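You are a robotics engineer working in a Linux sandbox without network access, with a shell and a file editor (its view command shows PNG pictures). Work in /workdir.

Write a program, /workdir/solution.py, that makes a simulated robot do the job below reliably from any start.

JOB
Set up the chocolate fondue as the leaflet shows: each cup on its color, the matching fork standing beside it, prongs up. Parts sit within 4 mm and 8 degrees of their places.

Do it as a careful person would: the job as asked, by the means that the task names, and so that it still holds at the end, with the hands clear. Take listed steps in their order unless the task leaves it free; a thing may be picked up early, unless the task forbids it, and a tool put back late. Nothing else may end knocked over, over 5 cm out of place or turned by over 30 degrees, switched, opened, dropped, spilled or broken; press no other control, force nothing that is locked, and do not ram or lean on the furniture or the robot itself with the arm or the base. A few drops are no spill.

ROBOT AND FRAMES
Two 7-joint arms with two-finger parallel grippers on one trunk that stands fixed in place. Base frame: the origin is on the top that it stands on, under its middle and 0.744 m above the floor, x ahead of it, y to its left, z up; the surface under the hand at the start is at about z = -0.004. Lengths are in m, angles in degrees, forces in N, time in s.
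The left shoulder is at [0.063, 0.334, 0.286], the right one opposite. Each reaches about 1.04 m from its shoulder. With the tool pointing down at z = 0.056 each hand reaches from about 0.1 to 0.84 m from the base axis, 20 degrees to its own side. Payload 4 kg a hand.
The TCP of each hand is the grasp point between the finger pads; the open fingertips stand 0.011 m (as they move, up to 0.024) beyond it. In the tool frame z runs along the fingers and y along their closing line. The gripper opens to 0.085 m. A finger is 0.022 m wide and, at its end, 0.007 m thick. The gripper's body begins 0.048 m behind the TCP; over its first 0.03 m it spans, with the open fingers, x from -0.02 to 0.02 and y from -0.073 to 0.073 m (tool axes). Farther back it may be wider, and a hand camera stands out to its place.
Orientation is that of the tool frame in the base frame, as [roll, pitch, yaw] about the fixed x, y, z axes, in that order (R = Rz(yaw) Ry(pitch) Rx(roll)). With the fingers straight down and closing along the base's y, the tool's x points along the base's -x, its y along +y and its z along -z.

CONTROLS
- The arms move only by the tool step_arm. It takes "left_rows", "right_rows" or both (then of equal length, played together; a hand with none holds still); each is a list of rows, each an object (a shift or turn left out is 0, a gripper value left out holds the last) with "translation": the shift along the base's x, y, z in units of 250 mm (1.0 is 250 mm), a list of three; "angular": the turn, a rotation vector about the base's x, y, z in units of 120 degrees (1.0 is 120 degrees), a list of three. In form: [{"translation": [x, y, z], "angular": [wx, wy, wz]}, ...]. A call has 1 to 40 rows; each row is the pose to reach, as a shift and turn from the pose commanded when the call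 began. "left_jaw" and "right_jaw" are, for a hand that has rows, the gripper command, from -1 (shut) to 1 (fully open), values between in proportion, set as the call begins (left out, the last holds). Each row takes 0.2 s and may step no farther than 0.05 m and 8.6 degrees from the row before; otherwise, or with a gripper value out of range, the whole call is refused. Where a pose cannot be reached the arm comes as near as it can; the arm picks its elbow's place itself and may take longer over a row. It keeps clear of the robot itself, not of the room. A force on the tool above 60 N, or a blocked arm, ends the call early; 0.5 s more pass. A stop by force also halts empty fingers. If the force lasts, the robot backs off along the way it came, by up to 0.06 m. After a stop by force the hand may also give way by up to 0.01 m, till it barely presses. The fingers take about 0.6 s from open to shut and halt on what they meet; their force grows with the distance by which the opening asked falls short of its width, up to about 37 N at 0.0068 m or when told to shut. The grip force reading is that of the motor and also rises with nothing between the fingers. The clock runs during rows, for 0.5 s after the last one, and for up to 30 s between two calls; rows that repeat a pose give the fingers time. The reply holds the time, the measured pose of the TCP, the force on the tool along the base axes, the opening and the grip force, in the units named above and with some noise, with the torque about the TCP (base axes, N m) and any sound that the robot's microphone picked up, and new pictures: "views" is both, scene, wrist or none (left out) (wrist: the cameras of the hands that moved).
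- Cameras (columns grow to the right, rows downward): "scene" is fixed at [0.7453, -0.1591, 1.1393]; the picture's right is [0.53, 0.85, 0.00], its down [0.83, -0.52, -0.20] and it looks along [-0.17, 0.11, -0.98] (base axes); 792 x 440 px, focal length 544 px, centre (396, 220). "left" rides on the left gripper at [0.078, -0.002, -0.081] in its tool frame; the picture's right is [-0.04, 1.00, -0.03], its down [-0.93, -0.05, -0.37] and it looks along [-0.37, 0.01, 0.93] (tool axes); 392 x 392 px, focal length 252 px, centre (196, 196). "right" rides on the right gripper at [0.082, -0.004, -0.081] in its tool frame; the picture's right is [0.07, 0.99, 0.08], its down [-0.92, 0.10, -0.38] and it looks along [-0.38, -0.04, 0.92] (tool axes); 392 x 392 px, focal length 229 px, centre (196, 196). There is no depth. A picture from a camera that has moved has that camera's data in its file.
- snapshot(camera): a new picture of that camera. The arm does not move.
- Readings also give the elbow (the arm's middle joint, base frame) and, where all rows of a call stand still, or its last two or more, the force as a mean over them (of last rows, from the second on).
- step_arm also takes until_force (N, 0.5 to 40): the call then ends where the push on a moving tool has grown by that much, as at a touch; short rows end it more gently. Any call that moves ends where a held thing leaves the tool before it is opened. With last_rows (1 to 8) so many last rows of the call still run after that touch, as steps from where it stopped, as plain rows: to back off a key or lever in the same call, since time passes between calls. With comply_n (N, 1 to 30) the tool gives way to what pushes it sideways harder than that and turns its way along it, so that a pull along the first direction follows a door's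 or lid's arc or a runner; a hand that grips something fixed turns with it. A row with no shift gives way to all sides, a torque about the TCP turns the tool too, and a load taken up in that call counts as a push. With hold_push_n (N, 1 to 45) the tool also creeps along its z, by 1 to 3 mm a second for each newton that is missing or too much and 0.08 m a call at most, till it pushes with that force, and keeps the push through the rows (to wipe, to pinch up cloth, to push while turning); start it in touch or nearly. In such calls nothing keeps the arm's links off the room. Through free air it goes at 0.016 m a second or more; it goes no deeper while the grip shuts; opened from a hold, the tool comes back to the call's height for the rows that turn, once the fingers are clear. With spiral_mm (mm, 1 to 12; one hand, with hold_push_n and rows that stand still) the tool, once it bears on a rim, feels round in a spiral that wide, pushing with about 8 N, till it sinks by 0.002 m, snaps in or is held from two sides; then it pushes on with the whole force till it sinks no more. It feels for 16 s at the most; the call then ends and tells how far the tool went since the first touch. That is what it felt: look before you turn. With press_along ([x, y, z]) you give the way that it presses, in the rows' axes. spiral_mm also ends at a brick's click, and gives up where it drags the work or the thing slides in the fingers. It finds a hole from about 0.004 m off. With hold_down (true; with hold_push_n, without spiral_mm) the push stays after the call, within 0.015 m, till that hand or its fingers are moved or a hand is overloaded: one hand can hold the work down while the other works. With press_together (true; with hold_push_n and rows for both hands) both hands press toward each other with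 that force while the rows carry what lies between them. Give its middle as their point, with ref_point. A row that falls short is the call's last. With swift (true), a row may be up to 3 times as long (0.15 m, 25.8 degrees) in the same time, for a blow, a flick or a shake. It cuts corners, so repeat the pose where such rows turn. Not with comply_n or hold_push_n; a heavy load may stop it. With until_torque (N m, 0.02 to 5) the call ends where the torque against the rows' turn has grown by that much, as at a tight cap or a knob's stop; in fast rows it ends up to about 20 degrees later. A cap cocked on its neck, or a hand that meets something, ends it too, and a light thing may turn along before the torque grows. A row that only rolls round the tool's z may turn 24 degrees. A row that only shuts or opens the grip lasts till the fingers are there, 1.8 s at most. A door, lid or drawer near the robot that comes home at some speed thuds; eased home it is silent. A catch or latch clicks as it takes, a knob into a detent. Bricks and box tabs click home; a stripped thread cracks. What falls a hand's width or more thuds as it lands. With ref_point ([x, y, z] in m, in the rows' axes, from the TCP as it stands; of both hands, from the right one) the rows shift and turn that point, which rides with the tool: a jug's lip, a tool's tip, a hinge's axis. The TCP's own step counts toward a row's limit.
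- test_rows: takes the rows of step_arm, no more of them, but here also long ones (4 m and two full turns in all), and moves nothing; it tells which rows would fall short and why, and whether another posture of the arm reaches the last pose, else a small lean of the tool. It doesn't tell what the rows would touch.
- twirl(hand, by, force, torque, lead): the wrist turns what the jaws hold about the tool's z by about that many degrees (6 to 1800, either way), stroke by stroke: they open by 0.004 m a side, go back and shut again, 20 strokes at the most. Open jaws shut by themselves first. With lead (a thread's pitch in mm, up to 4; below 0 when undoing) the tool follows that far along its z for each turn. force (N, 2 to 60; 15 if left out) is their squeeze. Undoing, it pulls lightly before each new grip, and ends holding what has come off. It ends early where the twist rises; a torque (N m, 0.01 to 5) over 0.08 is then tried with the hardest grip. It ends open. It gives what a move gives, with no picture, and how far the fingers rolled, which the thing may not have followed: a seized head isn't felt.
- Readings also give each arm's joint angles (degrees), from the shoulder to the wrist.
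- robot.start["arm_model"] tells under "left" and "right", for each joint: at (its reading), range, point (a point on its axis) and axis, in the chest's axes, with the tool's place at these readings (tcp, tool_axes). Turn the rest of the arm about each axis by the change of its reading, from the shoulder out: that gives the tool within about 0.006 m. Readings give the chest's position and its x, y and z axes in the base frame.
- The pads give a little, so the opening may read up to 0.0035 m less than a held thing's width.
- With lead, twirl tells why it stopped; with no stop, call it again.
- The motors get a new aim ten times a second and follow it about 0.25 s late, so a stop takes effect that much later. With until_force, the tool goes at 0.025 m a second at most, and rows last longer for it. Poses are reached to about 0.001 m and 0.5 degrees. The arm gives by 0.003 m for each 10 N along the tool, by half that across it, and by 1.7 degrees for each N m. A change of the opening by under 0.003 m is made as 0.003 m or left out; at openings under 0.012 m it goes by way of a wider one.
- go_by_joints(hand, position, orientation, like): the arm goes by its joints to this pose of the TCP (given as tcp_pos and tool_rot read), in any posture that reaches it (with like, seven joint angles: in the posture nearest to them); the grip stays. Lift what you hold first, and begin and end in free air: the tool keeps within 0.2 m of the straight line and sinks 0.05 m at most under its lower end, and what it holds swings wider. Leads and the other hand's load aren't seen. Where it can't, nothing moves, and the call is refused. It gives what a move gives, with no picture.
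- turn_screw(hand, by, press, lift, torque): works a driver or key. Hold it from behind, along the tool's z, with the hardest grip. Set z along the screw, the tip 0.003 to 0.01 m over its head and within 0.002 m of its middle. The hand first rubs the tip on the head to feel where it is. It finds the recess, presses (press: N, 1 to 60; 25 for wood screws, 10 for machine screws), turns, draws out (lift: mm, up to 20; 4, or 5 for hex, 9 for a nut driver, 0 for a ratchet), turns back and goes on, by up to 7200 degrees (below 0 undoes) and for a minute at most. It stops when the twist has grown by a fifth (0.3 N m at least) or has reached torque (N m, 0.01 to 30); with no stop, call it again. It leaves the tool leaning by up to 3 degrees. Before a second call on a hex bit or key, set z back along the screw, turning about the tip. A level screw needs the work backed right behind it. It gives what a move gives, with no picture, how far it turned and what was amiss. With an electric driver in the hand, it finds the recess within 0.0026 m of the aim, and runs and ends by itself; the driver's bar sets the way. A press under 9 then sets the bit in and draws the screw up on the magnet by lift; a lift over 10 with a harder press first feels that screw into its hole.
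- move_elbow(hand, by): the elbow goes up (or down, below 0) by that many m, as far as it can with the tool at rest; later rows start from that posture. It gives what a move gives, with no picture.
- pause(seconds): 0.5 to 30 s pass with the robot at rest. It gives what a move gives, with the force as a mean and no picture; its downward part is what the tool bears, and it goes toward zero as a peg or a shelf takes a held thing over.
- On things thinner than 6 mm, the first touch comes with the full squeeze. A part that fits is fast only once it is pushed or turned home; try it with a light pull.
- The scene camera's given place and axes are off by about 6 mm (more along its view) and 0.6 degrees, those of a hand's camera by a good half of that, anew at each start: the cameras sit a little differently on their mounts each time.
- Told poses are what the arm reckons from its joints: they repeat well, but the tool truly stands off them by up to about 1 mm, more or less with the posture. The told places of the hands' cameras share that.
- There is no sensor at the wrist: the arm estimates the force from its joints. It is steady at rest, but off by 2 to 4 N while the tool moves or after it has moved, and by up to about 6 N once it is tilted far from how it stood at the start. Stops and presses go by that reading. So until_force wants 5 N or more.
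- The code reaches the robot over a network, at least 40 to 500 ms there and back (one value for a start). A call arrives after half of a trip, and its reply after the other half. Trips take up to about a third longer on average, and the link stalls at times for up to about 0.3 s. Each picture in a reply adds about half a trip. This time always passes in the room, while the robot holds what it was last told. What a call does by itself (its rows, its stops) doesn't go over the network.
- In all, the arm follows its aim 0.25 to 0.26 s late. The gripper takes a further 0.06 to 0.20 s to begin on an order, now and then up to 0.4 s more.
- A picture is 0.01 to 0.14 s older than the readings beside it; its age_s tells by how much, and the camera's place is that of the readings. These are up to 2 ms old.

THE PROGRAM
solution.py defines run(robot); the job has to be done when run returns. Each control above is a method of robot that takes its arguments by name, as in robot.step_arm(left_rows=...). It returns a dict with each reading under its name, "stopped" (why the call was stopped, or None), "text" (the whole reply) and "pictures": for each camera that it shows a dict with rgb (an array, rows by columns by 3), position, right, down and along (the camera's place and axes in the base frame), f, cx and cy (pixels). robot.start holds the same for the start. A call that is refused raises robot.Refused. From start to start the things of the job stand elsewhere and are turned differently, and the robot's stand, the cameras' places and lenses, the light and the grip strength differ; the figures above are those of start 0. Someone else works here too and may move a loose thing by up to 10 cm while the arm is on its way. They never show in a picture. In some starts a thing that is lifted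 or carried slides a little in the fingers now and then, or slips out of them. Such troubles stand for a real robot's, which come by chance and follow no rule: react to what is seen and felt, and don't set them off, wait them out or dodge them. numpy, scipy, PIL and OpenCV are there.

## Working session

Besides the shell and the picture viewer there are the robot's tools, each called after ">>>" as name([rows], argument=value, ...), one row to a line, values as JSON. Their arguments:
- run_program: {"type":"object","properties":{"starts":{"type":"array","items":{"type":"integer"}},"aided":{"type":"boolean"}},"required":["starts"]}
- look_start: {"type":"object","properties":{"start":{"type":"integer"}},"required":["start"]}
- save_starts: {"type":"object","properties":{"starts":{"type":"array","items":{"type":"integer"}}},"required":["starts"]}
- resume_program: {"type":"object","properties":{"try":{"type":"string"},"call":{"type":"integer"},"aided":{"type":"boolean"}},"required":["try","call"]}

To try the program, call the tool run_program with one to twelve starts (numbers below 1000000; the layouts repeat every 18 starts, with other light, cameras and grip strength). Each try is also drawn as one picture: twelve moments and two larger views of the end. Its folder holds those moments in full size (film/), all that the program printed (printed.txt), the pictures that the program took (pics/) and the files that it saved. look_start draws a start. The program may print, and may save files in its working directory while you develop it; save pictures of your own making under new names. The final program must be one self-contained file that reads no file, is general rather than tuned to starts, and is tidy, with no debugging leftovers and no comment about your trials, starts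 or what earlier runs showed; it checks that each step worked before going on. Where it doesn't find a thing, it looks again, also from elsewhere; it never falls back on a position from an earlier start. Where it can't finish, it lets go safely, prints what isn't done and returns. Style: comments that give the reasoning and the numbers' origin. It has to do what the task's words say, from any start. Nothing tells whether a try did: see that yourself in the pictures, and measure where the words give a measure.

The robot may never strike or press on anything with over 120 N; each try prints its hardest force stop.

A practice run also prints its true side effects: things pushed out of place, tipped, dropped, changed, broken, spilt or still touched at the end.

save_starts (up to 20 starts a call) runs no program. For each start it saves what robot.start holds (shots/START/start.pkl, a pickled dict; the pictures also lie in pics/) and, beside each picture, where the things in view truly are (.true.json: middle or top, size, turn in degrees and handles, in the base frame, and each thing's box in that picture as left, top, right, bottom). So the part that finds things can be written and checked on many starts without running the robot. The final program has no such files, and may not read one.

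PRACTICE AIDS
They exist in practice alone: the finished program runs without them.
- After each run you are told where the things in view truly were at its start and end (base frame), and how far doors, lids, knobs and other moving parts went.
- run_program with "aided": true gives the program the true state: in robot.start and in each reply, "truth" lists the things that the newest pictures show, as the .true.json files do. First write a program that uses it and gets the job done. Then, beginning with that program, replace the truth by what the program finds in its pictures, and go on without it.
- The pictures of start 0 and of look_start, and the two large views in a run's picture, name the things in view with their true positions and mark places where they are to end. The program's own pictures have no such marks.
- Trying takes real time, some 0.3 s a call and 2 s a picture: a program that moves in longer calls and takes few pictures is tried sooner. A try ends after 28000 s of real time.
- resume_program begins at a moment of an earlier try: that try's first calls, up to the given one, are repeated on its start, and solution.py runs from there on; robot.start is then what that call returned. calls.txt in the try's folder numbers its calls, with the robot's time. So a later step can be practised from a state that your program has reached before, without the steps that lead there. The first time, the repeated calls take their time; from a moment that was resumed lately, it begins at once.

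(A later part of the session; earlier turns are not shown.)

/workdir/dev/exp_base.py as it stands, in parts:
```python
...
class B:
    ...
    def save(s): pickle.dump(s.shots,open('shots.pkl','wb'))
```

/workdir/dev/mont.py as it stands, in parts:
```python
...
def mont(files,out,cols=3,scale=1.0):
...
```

View /tmp/m.png

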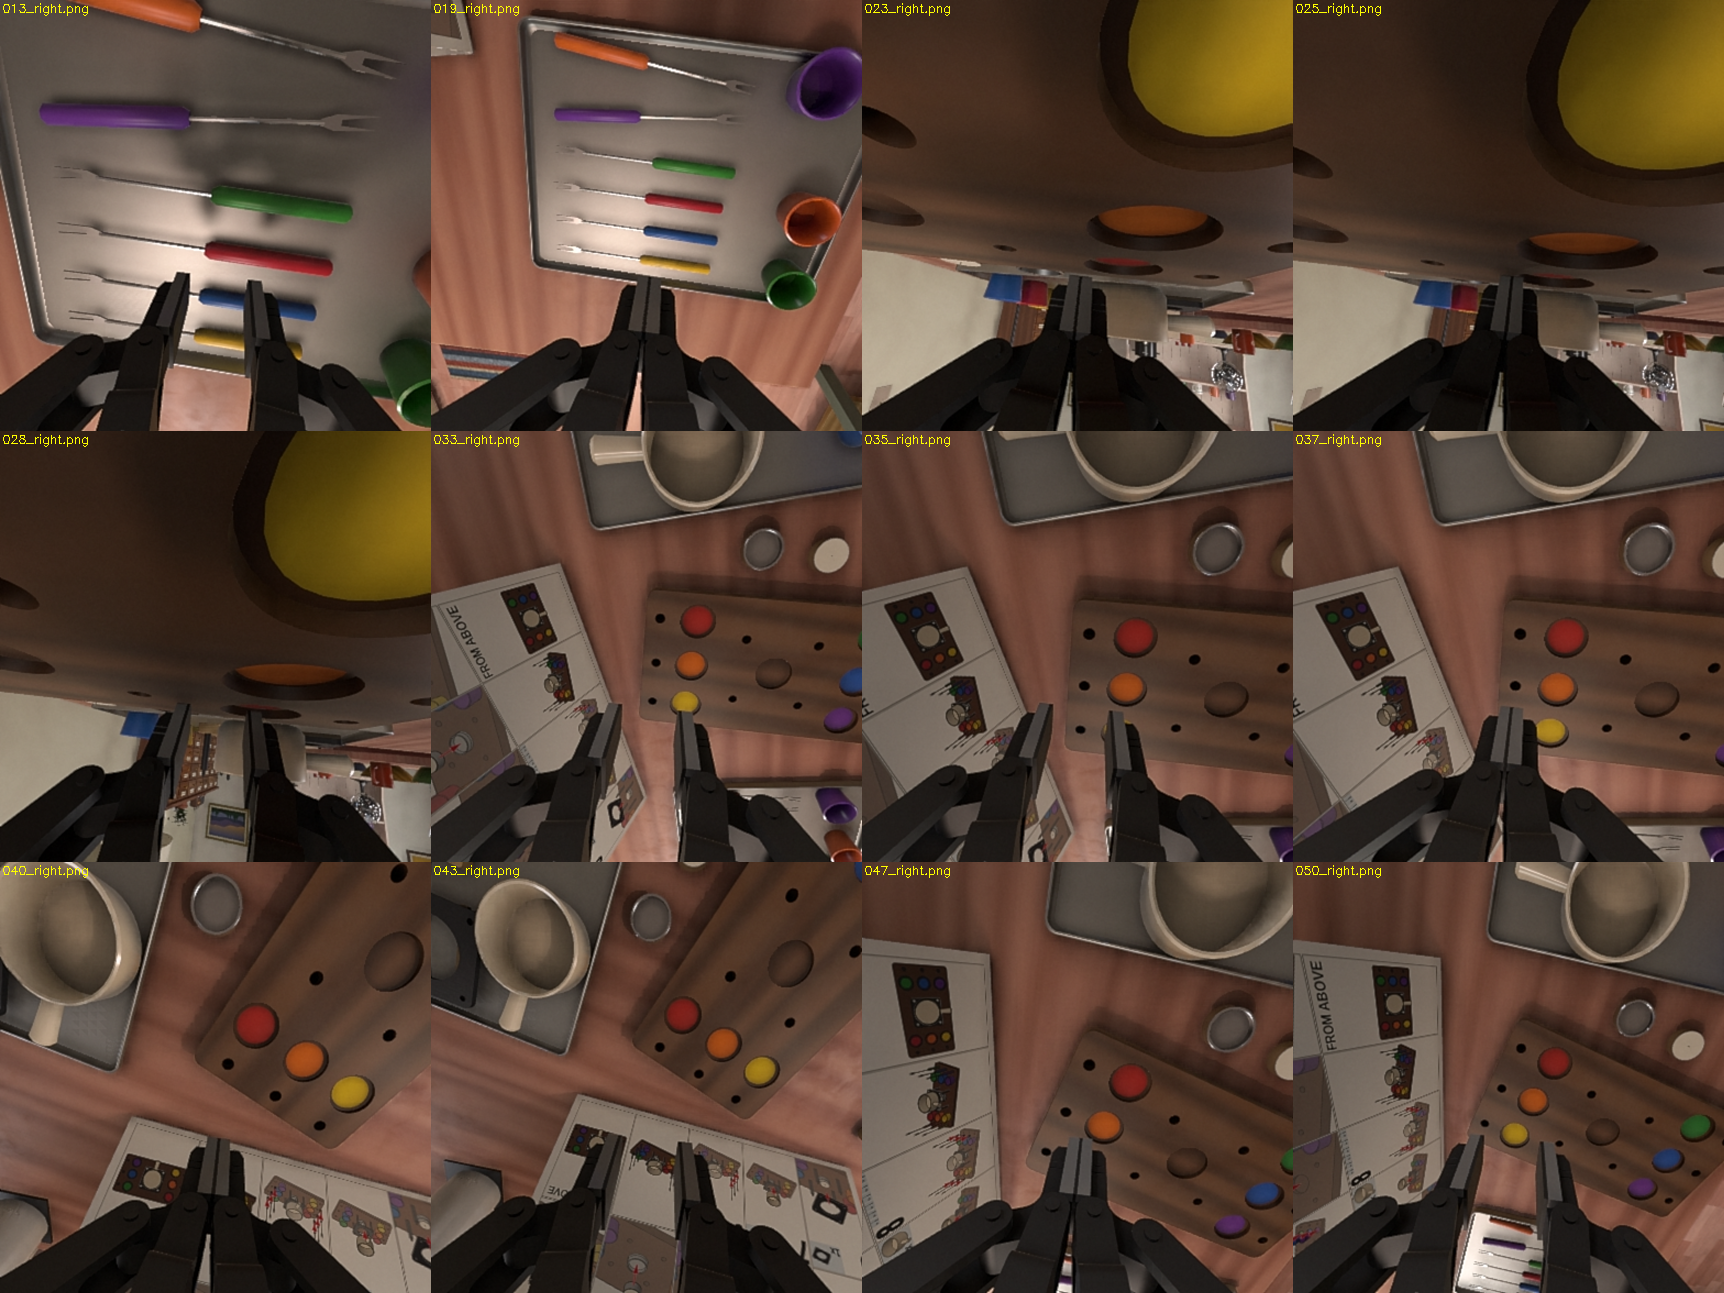

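View /tmp/m2.png

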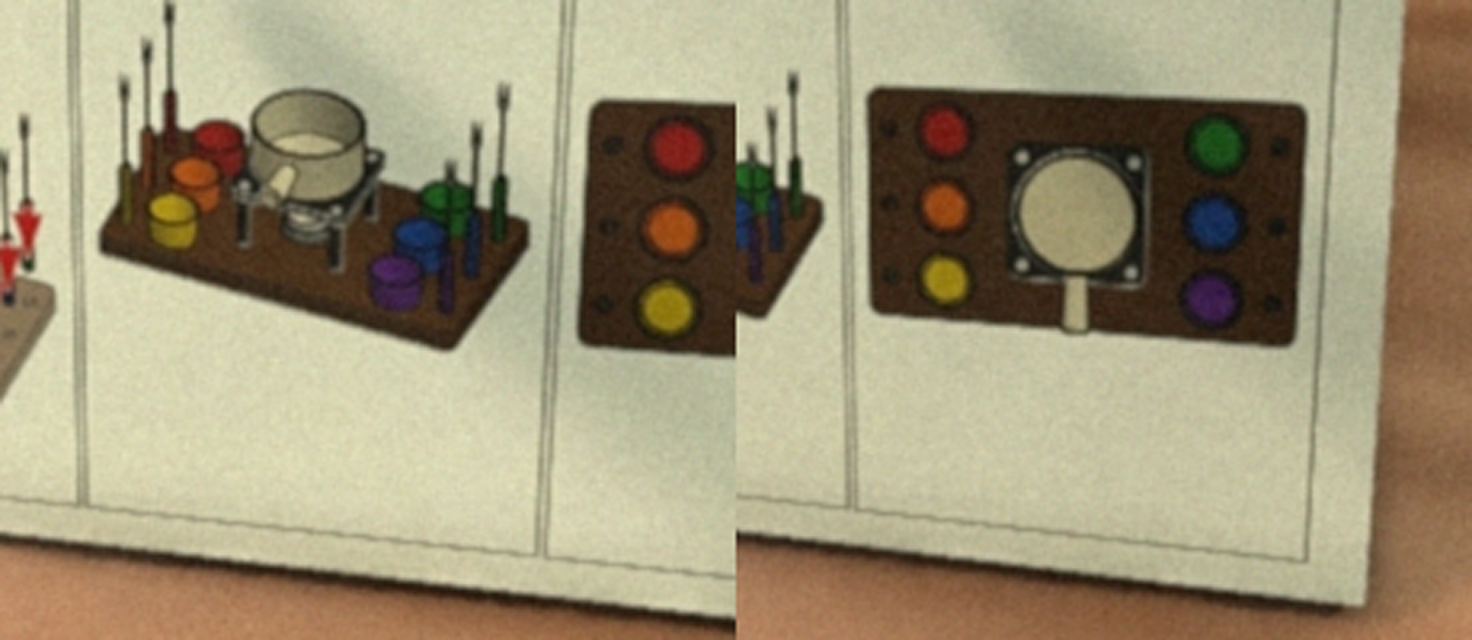

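```bash
cd /workdir && ls . dev runs && cat dev/p1_geom.py dev/p2_kin.py dev/exp_base.py
```

```text
.:
dev
pics
runs
shots
solution.py
start0

dev:
ba0.py
base0.py
exp_base.py
lg.sh
meas.py
mont.py
p1_geom.py
p2_kin.py

runs:
002_start0
003_start0
005_start0
006_start0
007_start0
008_start0
import itertools

import cv2
import numpy as np
from scipy import ndimage
from scipy.optimize import least_squares
from scipy.spatial.transform import Rotation

X, Y, Z = np.eye(3)
DOWN = np.diag([-1.0, 1.0, -1.0])  # the tool with its fingers down, closing along the base's y


# ---------------------------------------------------------------- geometry

def unit(v):
    v = np.asarray(v, float)
    return v / np.maximum(np.linalg.norm(v, axis=-1, keepdims=True), 1e-12)


def norm(v):
    return np.linalg.norm(v, axis=-1)


def wrap(degrees, period=360.0):
    return (degrees + period / 2) % period - period / 2


def turn(axis, degrees):
    return cv2.Rodrigues(unit(axis) * np.radians(degrees))[0]


def rotvec(matrix):
    """Rotation vector in degrees."""
    return Rotation.from_matrix(matrix).as_rotvec(degrees=True)


def heading(v):
    return float(np.degrees(np.arctan2(v[1], v[0])))


def angle_between(a, b):
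    return float(np.degrees(np.arccos(np.clip(unit(a) @ unit(b), -1, 1))))


def swing(a, b):
    """The smallest rotation that takes direction a to direction b."""
    axis = np.cross(a, b)
    if norm(axis) < 1e-9:
        axis = np.cross(a, X if abs(a[0]) < 0.9 else Y)
    return turn(axis, angle_between(a, b))


class Pose:
    """A rigid placement: pose @ pose chains two of them, pose(points) carries points along."""

    def __init__(self, p=(0, 0, 0), R=np.eye(3)):
        self.p, self.R = np.array(p, float), np.array(R, float)

    def __matmul__(self, other):
        return Pose(self.p + self.R @ other.p, self.R @ other.R)

    def __call__(self, points):
        return np.asarray(points) @ self.R.T + self.p

    def inverse(self):
        return Pose(-self.p @ self.R, self.R.T)

    def shifted(self, by):
        return Pose(self.p + by, self.R)

    def nudged(self, six):
        """Shifted by six[:3] (m) and turned by six[3:] (rad), along its own axes."""
        return self @ Pose(six[:3], cv2.Rodrigues(np.array(six[3:6], float))[0])

    @property
    def axis(self):
        return self.R[:, 2]


# ---------------------------------------------------------------- the arm's joints

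def about(axis, degrees):
    """A stack of rotations about the y or z axis."""
    c, s = np.cos(np.radians(degrees)), np.sin(np.radians(degrees))
    i, j, k = (2, 0, 1) if axis == "y" else (0, 1, 2)
    R = np.zeros(c.shape + (3, 3))
    R[..., i, i], R[..., i, j], R[..., j, i], R[..., j, j], R[..., k, k] = c, -s, s, c, 1
    return R


class Chain:
    """An arm as ball joint, elbow, ball joint, with the lengths and senses of its told model.

    This leaves out side offsets of about 1 cm. It only has to tell which poses are in reach and
    in which posture; the robot solves the exact angles itself."""

    SWIVELS = np.array([0.0, 20, -20, 40, -40, 60, -60])  # of the elbow, from straight up
    MARGINS = np.array([15.0, 10, 15, 6, 15, 9, 18])  # kept to the joints' limits, degrees
    LEAST_BEND = 24.0  # a straighter elbow makes small tool moves into large joint moves

    def __init__(self, model, chest):
        point, axis = chest(model["point"]), np.array(model["axis"]) @ chest.R.T
        tcp, at = chest(model["tcp"]), np.array(model["at"])
        self.shoulder = np.append(point[0, :2], point[1, 2])
        links = [point[3] - point[1], point[5] - point[3], tcp - point[5]]
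        self.upper, self.fore, self.hand = norm(links)
        self.sense = np.ones(7)
        self.sense[::2] = np.sign(np.sum(axis[::2] * np.array([Z] + links), axis=1))
        limits = np.array(model["range"])
        self.low, self.high = limits[:, 0] + self.MARGINS, limits[:, 1] - self.MARGINS
        self.low[3] = self.LEAST_BEND
        self.flange = np.eye(3)
        self.flange = self.forward(at)[3].T @ chest.R @ np.array(model["tool_axes"]).T

    def forward(self, q):
        """Elbow, wrist, TCP and tool rotation at these readings."""
        a = np.moveaxis(q * self.sense, -1, 0)
        R = about("z", a[0]) @ about("y", a[1])
        elbow = self.shoulder + self.upper * R[..., 2]
        R = R @ about("z", a[2]) @ about("y", a[3])
        wrist = elbow + self.fore * R[..., 2]
        R = R @ about("z", a[4]) @ about("y", a[5]) @ about("z", a[6]) @ self.flange
        return elbow, wrist, wrist + self.hand * R[..., 2], R

    def postures(self, p, R):
        """Joint angles [pose, swivel, 7] for stacked tool poses, and which of them are usable."""
        reach = p - self.hand * R[..., 2] - self.shoulder
        d = norm(reach)[:, None, None]
        along = unit(reach)[:, None]
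        up = unit(Z - along * along[..., 2:])
        swivel = np.radians(self.SWIVELS)[:, None]
        out = up * np.cos(swivel) + np.cross(along, up) * np.sin(swivel)
        foot = (self.upper ** 2 - self.fore ** 2 + d ** 2) / (2 * d)
        upper = along * foot + out * np.sqrt(np.maximum(self.upper ** 2 - foot ** 2, 0))
        tool = (R @ self.flange.T)[:, None]
        frame, angles = np.eye(3), []
        for link in (upper, reach[:, None] - upper, np.broadcast_to(tool[..., 2], upper.shape)):
            v = (unit(link)[..., None, :] @ frame)[..., 0, :]
            angles += [np.degrees(np.arctan2(v[..., 1], v[..., 0])),
                       np.degrees(np.arccos(np.clip(v[..., 2], -1, 1)))]
            if len(angles) == 6:  # of the wrist's two solutions, the one with joint 5 nearer zero
                flip = np.abs(angles[4]) > 120
                angles[4], angles[5] = wrap(angles[4] + 180 * flip), np.where(flip, -1, 1) * angles[5]
            frame = frame @ about("z", angles[-2]) @ about("y", angles[-1])
        roll = np.swapaxes(frame, -1, -2) @ tool
        angles.append(np.degrees(np.arctan2(roll[..., 1, 0], roll[..., 0, 0])))
        q = np.stack(angles, -1) * self.sense
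        usable = np.all((q > self.low) & (q < self.high), -1)
        # With joint 2 or 6 near zero two axes line up, and the joints beside them would whirl.
        return q, usable & (np.abs(q[..., 5]) > 18) & (np.abs(q[..., 1]) > 6)


import pickle
def tool(yaw,tilt=0):
    return turn(Z,yaw)@turn(Y,-tilt)@DOWN
class B:
    def __init__(s,robot):
        s.r=robot; s.last=dict(robot.start); s.shots=[]
        st=robot.start
        s.ch={h:Chain(st['arm_model'][h],Pose(st['chest position'],np.array(st['chest axes']).T)) for h in('left','right')}
    def pose(s,h):
        return np.array(s.last[h+'_tcp_pos']),Rotation.from_euler('xyz',s.last[h+'_tool_rot'],degrees=True).as_matrix()
    def rep(s,h,r,p,R,w):
        s.last={**s.last,**r}
        q,Q=s.pose(h)
        print(h,w,p.round(4),'err',((q-p)*1000).round(1),rotvec(Q@R.T).round(2),r['stopped'],r[h+'_contact_force'],r[h+'_opening'],r[h+'_grip_force'],r[h+'_joint angles'],r['clock'],{k:v for k,v in r.items() if not k.startswith(('left_','right_','chest')) and k not in('stopped','text','clock','truth','pictures') and 'joints allow' not in k})
    def move(s,h,p=None,R=None,jaw=None,step=0.045,astep=8,hold=0,**kw):
        p0,R0=s.pose(h)
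        p=p0 if p is None else np.array(p,float); R=R0 if R is None else R
        d=p-p0; w=rotvec(R@R0.T)
        n=int(max(1,np.ceil(np.linalg.norm(d)/step),np.ceil(np.linalg.norm(w)/astep)))
        rows=[dict(translation=list(d*(i/n)/.25),angular=list(w*(i/n)/120)) for i in range(1,n+1)]
        rows+=rows[-1:]*hold
        a={h+'_rows':rows}; a.update(kw)
        if jaw is not None: a[h+'_jaw']=float(np.clip(jaw/0.085*2-1,-1,1))
        r=s.r.step_arm(**a); s.rep(h,r,p,R,'move')
        return r
    def go(s,h,p,R):
        p=np.array(p,float)
        q,ok=s.ch[h].postures(p[None],R[None])
        if not ok.any(): print('no posture',p); return False
        like=q[0][np.argmax(ok[0])]
        try: r=s.r.go_by_joints(hand=h,position=list(p),orientation=list(Rotation.from_matrix(R).as_euler('xyz',degrees=True)),like=list(like))
        except s.r.Refused as e: print('refused',e,p,like); return False
        print('like',like.round(0)); s.rep(h,r,p,R,'go'); return True
    def view(s,h,target,dist,yaw,tilt=0,tag=''):
        R=tool(yaw,tilt); cam=np.array([0.08,0,-0.081]); al=unit([-.3,0,.95])
        if s.go(h,np.array(target)-R@(cam+al*dist),R): s.snap(h,tag)
    def snap(s,c,tag=''):
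        r=s.r.snapshot(camera=c); s.last={**s.last,**r}
        s.shots.append((tag,c,dict(s.last))); return r
    def save(s): pickle.dump(s.shots,open('shots.pkl','wb'))
```

View /workdir/start0/pics/000_scene.png

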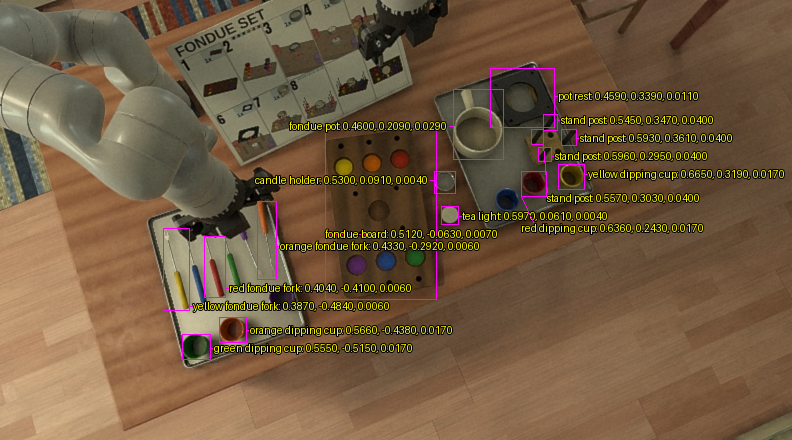

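```bash
cd /workdir && cat dev/mont.py dev/ba0.py; ls shots/1 shots/1/pics runs/005_start0/pics | head -70; cat shots/1/pics/*scene*.true.json | head -c 1200
```

```text
import sys, numpy as np, cv2
def mont(files,out,cols=3,scale=1.0):
    ims=[cv2.imread(f) if isinstance(f,str) else f for f in files]
    ims=[cv2.resize(i,None,fx=scale,fy=scale,interpolation=cv2.INTER_CUBIC) for i in ims]
    h=max(i.shape[0] for i in ims); w=max(i.shape[1] for i in ims)
    rows=(len(ims)+cols-1)//cols
    g=np.zeros((rows*h,cols*w,3),np.uint8)
    for k,i in enumerate(ims):
        if isinstance(files[k],str): cv2.putText(i,files[k].split('/')[-1],(2,12),0,0.4,(0,255,255),1)
        g[k//cols*h:k//cols*h+i.shape[0],k%cols*w:k%cols*w+i.shape[1]]=i
    cv2.imwrite(out,g)
if __name__=='__main__':
    mont(sys.argv[4:],sys.argv[1],int(sys.argv[2]),float(sys.argv[3]))
exec(open('dev/p1_geom.py').read())
import pickle
S=pickle.load(open('runs/005_start0/shots.pkl','rb'))
def tcp(r,h): return Pose(r[h+'_tcp_pos'],Rotation.from_euler('xyz',r[h+'_tool_rot'],degrees=True).as_matrix())
def cam(p): return Pose(p['position'],np.array([p['right'],p['down'],p['along']]).T)
holes=np.array([[sx*.045,sy*.045,0] for sx in(-1,1) for sy in(-1,1)]+[[sx*.152,y,0] for sx in(-1,1) for y in(-.062,0,.062)])
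B0=Pose([0.512,-0.063,0.019],turn(Z,-24))
obs=[]
for tag,h,r in S:
    if tag!='cal': continue
    p=r['pictures'][h]; C=cam(p); m=tcp(r,h).inverse()@C
    print(h,m.p.round(4),rotvec(m.R).round(2),p['age_s'],p['f'])
    g=p['rgb'].astype(np.float32).sum(2); gs=cv2.GaussianBlur(g,(0,0),1.5)
    for k,q in enumerate(C.inverse()(B0(holes))):
        uv=q[:2]/q[2]*p['f']+196; rad=.006/q[2]*p['f']; w=int(rad*2+6)
        u,v=uv.round().astype(int)
        if min(u,v)<w or max(u,v)>391-w or (v>245 and abs(u-196)>65): continue
        win=g[v-w:v+w+1,u-w:u+w+1]; ws=gs[v-w:v+w+1,u-w:u+w+1]
        bg=np.median(win); lo=ws.min()
        lab,n=ndimage.label(ws<(bg+lo)/2); m=lab==lab.flat[ws.argmin()]
        m=ndimage.binary_dilation(m,iterations=2)
        wt=np.clip(((bg-win)/(bg-lo)-.3)/.4,0,1)*m
        cy,cx=ndimage.center_of_mass(wt)
        obs.append((h,C,p['f'],k,np.array([cx+u-w,cy+v-w]),wt.sum()))
print(len(obs))
def res(x,opt):
    out=[]
    for h,C,f,k,uv,a in obs:
        i=0 if h=='left' else 1
        P=B0(holes[k]+x[20+3*k:23+3*k])+i*x[50:53]*opt[3]
        q=C.nudged(x[10*i:10*i+6]).inverse()(P); n=q[:2]/q[2]
        out.append(n*f*(1+opt[0]*x[10*i+6])*(1+opt[1]*x[10*i+7]*(n@n))+195.5+opt[2]*x[10*i+8:10*i+10]-uv)
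    return np.concatenate(out+[x*1e-3])
for opt in ((0,0,0,0),(0,0,0,1),(1,0,0,1),(1,1,0,1),(1,1,1,1)):
    s=least_squares(res,np.zeros(53),args=(opt,),loss='soft_l1',f_scale=.5)
    x=s.x; print(opt,'rms',np.sqrt(np.mean(s.fun[:-53]**2)).round(3),np.median(abs(s.fun[:-53])).round(3))
    for i in(0,1): print('  ',(x[10*i:10*i+3]*1000).round(2),np.degrees(x[10*i+3:10*i+6]).round(2),x[10*i+6:10*i+10].round(4))
    print('  ',(x[50:]*1000).round(2))
    if opt in((0,0,0,1),(1,1,0,1)): print(((holes+x[20:50].reshape(10,3))*1000).round(2))
runs/005_start0/pics:
000_left.json
000_left.png
000_right.json
000_right.png
000_scene.json
000_scene.png
004_left.json
004_left.png
007_left.json
007_left.png
009_left.json
009_left.png
012_left.json
012_left.png
014_left.json
014_left.png
017_left.json
017_left.png
019_left.json
019_left.png
022_left.json
022_left.png
025_left.json
025_left.png
028_left.json
028_left.png
030_left.json
030_left.png
034_right.json
034_right.png
037_right.json
037_right.png
039_right.json
039_right.png
042_right.json
042_right.png
044_right.json
044_right.png
047_right.json
047_right.png
049_right.json
049_right.png
052_right.json
052_right.png
054_right.json
054_right.png
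061_left.json
061_left.png
063_left.json
063_left.png
065_left.json
065_left.png
066_right.json
066_right.png
069_left.json
069_left.png
070_right.json
070_right.png
072_left.json
072_left.png
073_right.json
073_right.png
075_left.json
075_left.png
076_right.json
076_right.png
079_left.json
079_left.png

{"time_s": 0.0, "things": [{"name": "fondue board", "centre": [0.437, 0.044, 0.004], "size": [0.339, 0.188, 0.023], "yaw": 102.0, "tilt": 0, "foot_top_z": [-0.007, 0.016], "box": [289, 115, 474, 231]}, {"name": "candle holder", "centre": [0.599, 0.212, 0.001], "size": [0.043, 0.043, 0.016], "yaw": 126.0, "tilt": 0, "foot_top_z": [-0.007, 0.009], "box": [451, 248, 474, 271]}, {"name": "tea light", "centre": [0.473, 0.383, 0.004], "size": [0.036, 0.036, 0.015], "yaw": -114.0, "tilt": 0, "foot_top_z": [-0.003, 0.012], "box": [543, 191, 564, 211]}, {"name": "stand post", "centre": [0.475, 0.428, 0.036], "size": [0.011, 0.011, 0.079], "yaw": -134.0, "tilt": 0, "foot_top_z": [-0.003, 0.076], "box": [574, 192, 590, 206]}, {"name": "stand post", "centre": [0.437, 0.417, 0.036], "size": [0.011, 0.011, 0.079], "yaw": -7.0, "tilt": 0, "foot_top_z": [-0.003, 0.076], "box": [569, 171, 584, 186]}, {"name": "stand post", "centre": [0.464, 0.466, 0.036], "size": [0.011, 0.011, 0.079], "yaw": 149.0, "tilt": 0, "foot_top_z": [-0.003, 0.076], "box": [594, 187, 610, 201]}, {"name": "stand post", "centre": [0.403, 0.442, 0.036], "size": [0.011, 0.011, 0.079], "yaw": 139.0, "tilt": 0, "foot_top_z": [-0.
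```

```bash
cd /workdir && cat > dev/ortho_all.py <<'E'
import pickle,numpy as np,cv2,sys
from PIL import Image
tiles=[]
for n in map(int,sys.argv[2:]):
    st=pickle.load(open(f'shots/{n}/start.pkl','rb')); P=st['pictures']['scene']
    xs=np.arange(0.1,0.85,0.0025); ys=np.arange(-0.72,0.72,0.0025)
    g=np.stack(np.meshgrid(xs,ys,indexing='ij')+[np.full((len(xs),len(ys)),0.005)],-1) if False else np.stack([*np.meshgrid(xs,ys,indexing='ij'),np.full((len(xs),len(ys)),0.005)],-1)
    d=g-np.array(P['position']); z=d@np.array(P['along'])
    u=(d@np.array(P['right']))/z*P['f']+P['cx']; v=(d@np.array(P['down']))/z*P['f']+P['cy']
    im=cv2.remap(np.array(P['rgb']),u.astype('f'),v.astype('f'),cv2.INTER_CUBIC)
    im=np.clip(im*1.3,0,255).astype('u1')
    cv2.putText(im,str(n),(5,25),0,0.8,(255,255,255),2); tiles.append(im)
rows=[np.hstack(tiles[i:i+3]) for i in range(0,len(tiles),3)]
Image.fromarray(np.vstack(rows)).save(sys.argv[1])
E
python3 dev/ortho_all.py pics/o1.png 0 1 2 3 4 5 6 7 8; python3 dev/ortho_all.py pics/o2.png 9 10 11 12 13 14 15 16 17
```

```text
(no output)
```

View /workdir/pics/o1.png

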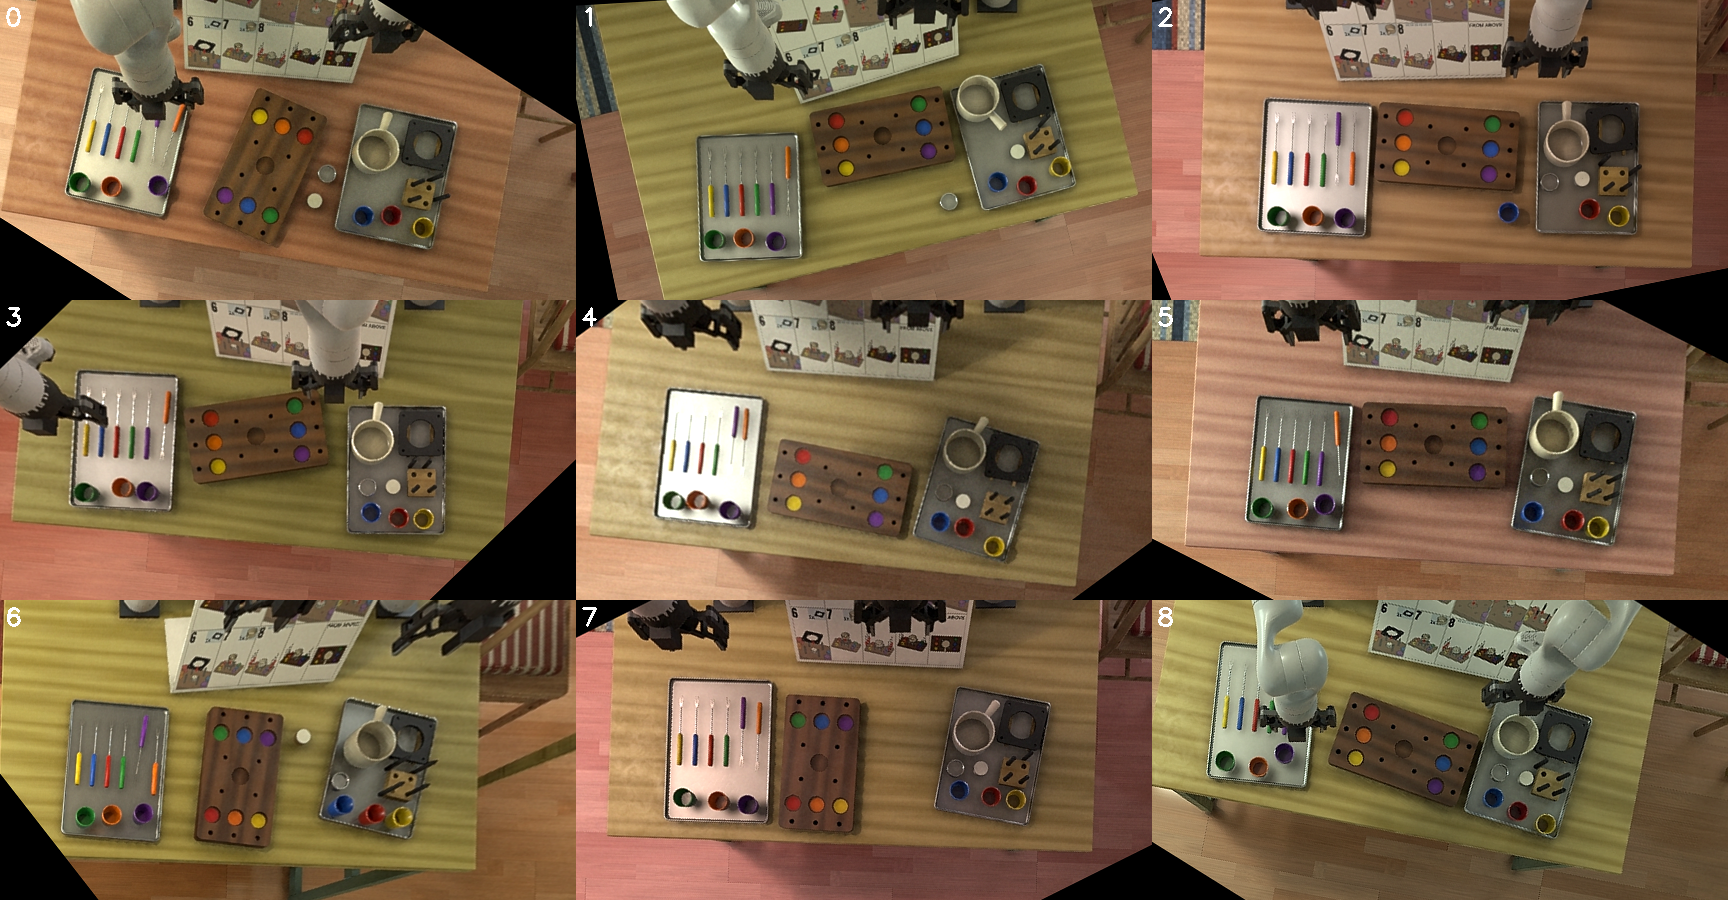

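View /workdir/pics/o2.png

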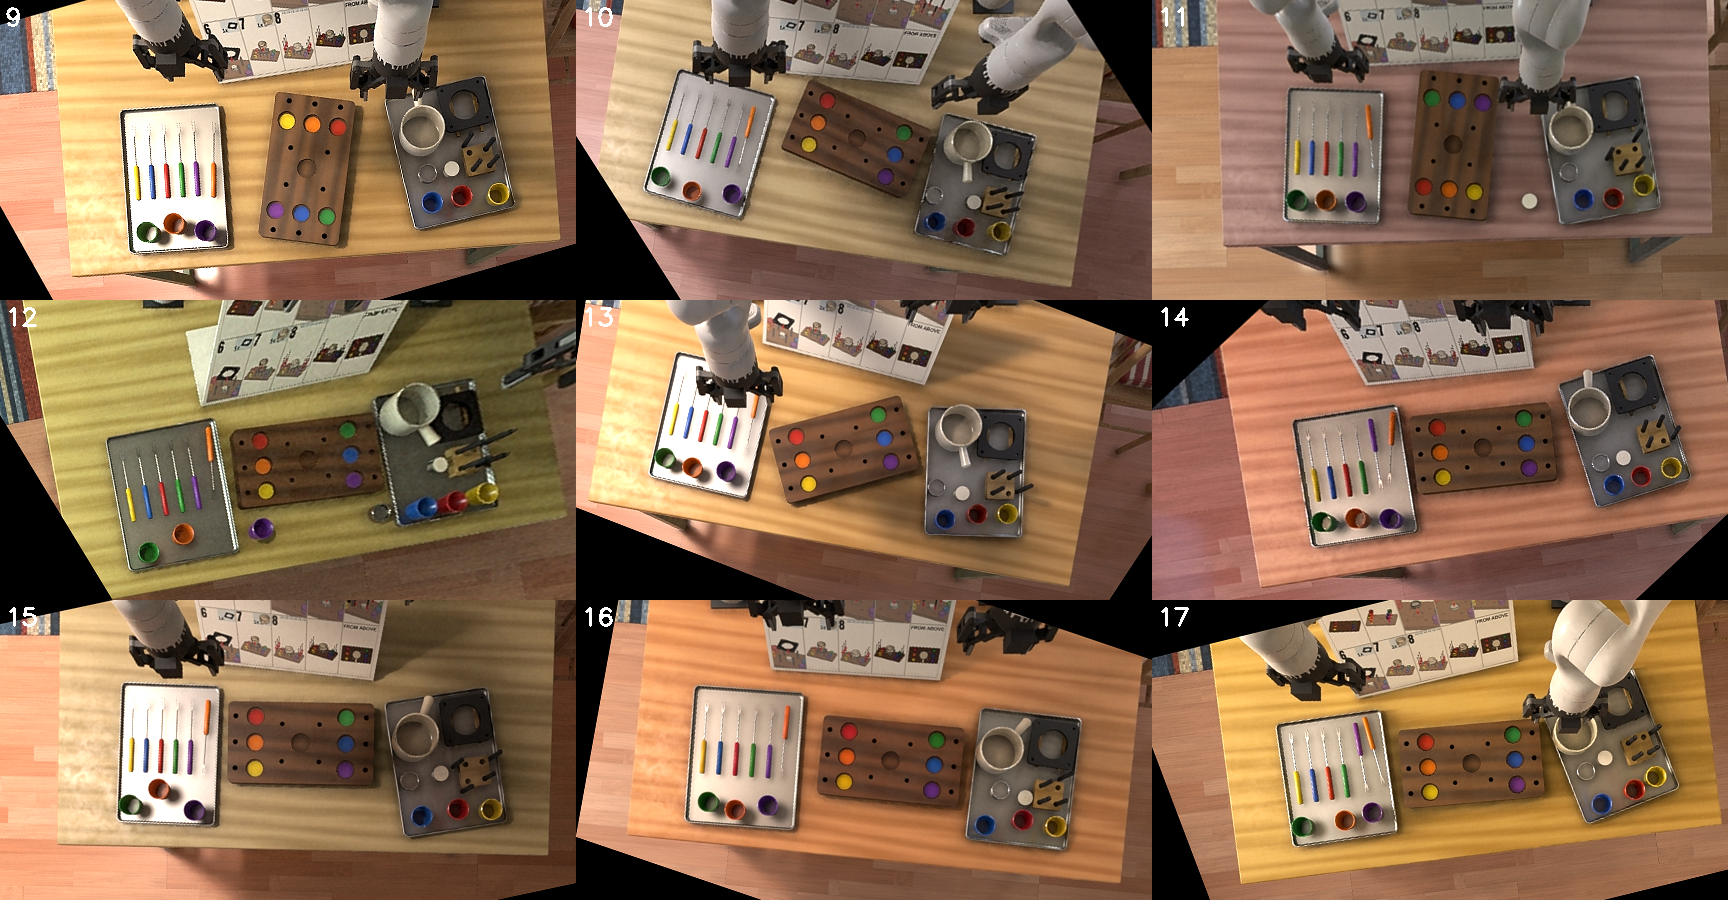

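```bash
cd /workdir && cat > /tmp/m.py <<'E'
import pickle,sys,cv2
sys.path.insert(0,'dev'); from mont import mont
S=pickle.load(open('runs/006_start0/shots.pkl','rb'))
print([t for t,_,_ in S])
ims=[]
for t,c,r in S:
    if t.endswith(('hover','held')):
        i=r['pictures'][c]['rgb'][...,::-1].copy(); cv2.putText(i,t,(2,12),0,.4,(0,255,255)); ims.append(i)
mont(ims,'pics/m.png',4,1.0)
S=pickle.load(open('runs/005_start0/shots.pkl','rb'))
ims=[r['pictures'][c]['rgb'][...,::-1].copy() for t,c,r in S if t=='tray']
print(len(ims)); mont(ims[:12],'pics/m2.png',4,1.0)
E
python3 /tmp/m.py
```

```text
['grip_top', 'grip_side', 'grip_back', 'grip', 'grip', 'cup_hover', 'cup_shut', 'cup_held', 'cup_side', 'holder_hover', 'holder_shut', 'holder_held', 'holder_side', 'tea_hover', 'tea_shut', 'tea_held', 'tea_side', 'post_hover', 'post_shut', 'post_held', 'post_side', 'pot_hover', 'pot_shut', 'pot_held', 'pot_side', 'rest_hover', 'rest_shut', 'rest_held', 'rest_side']
4
```

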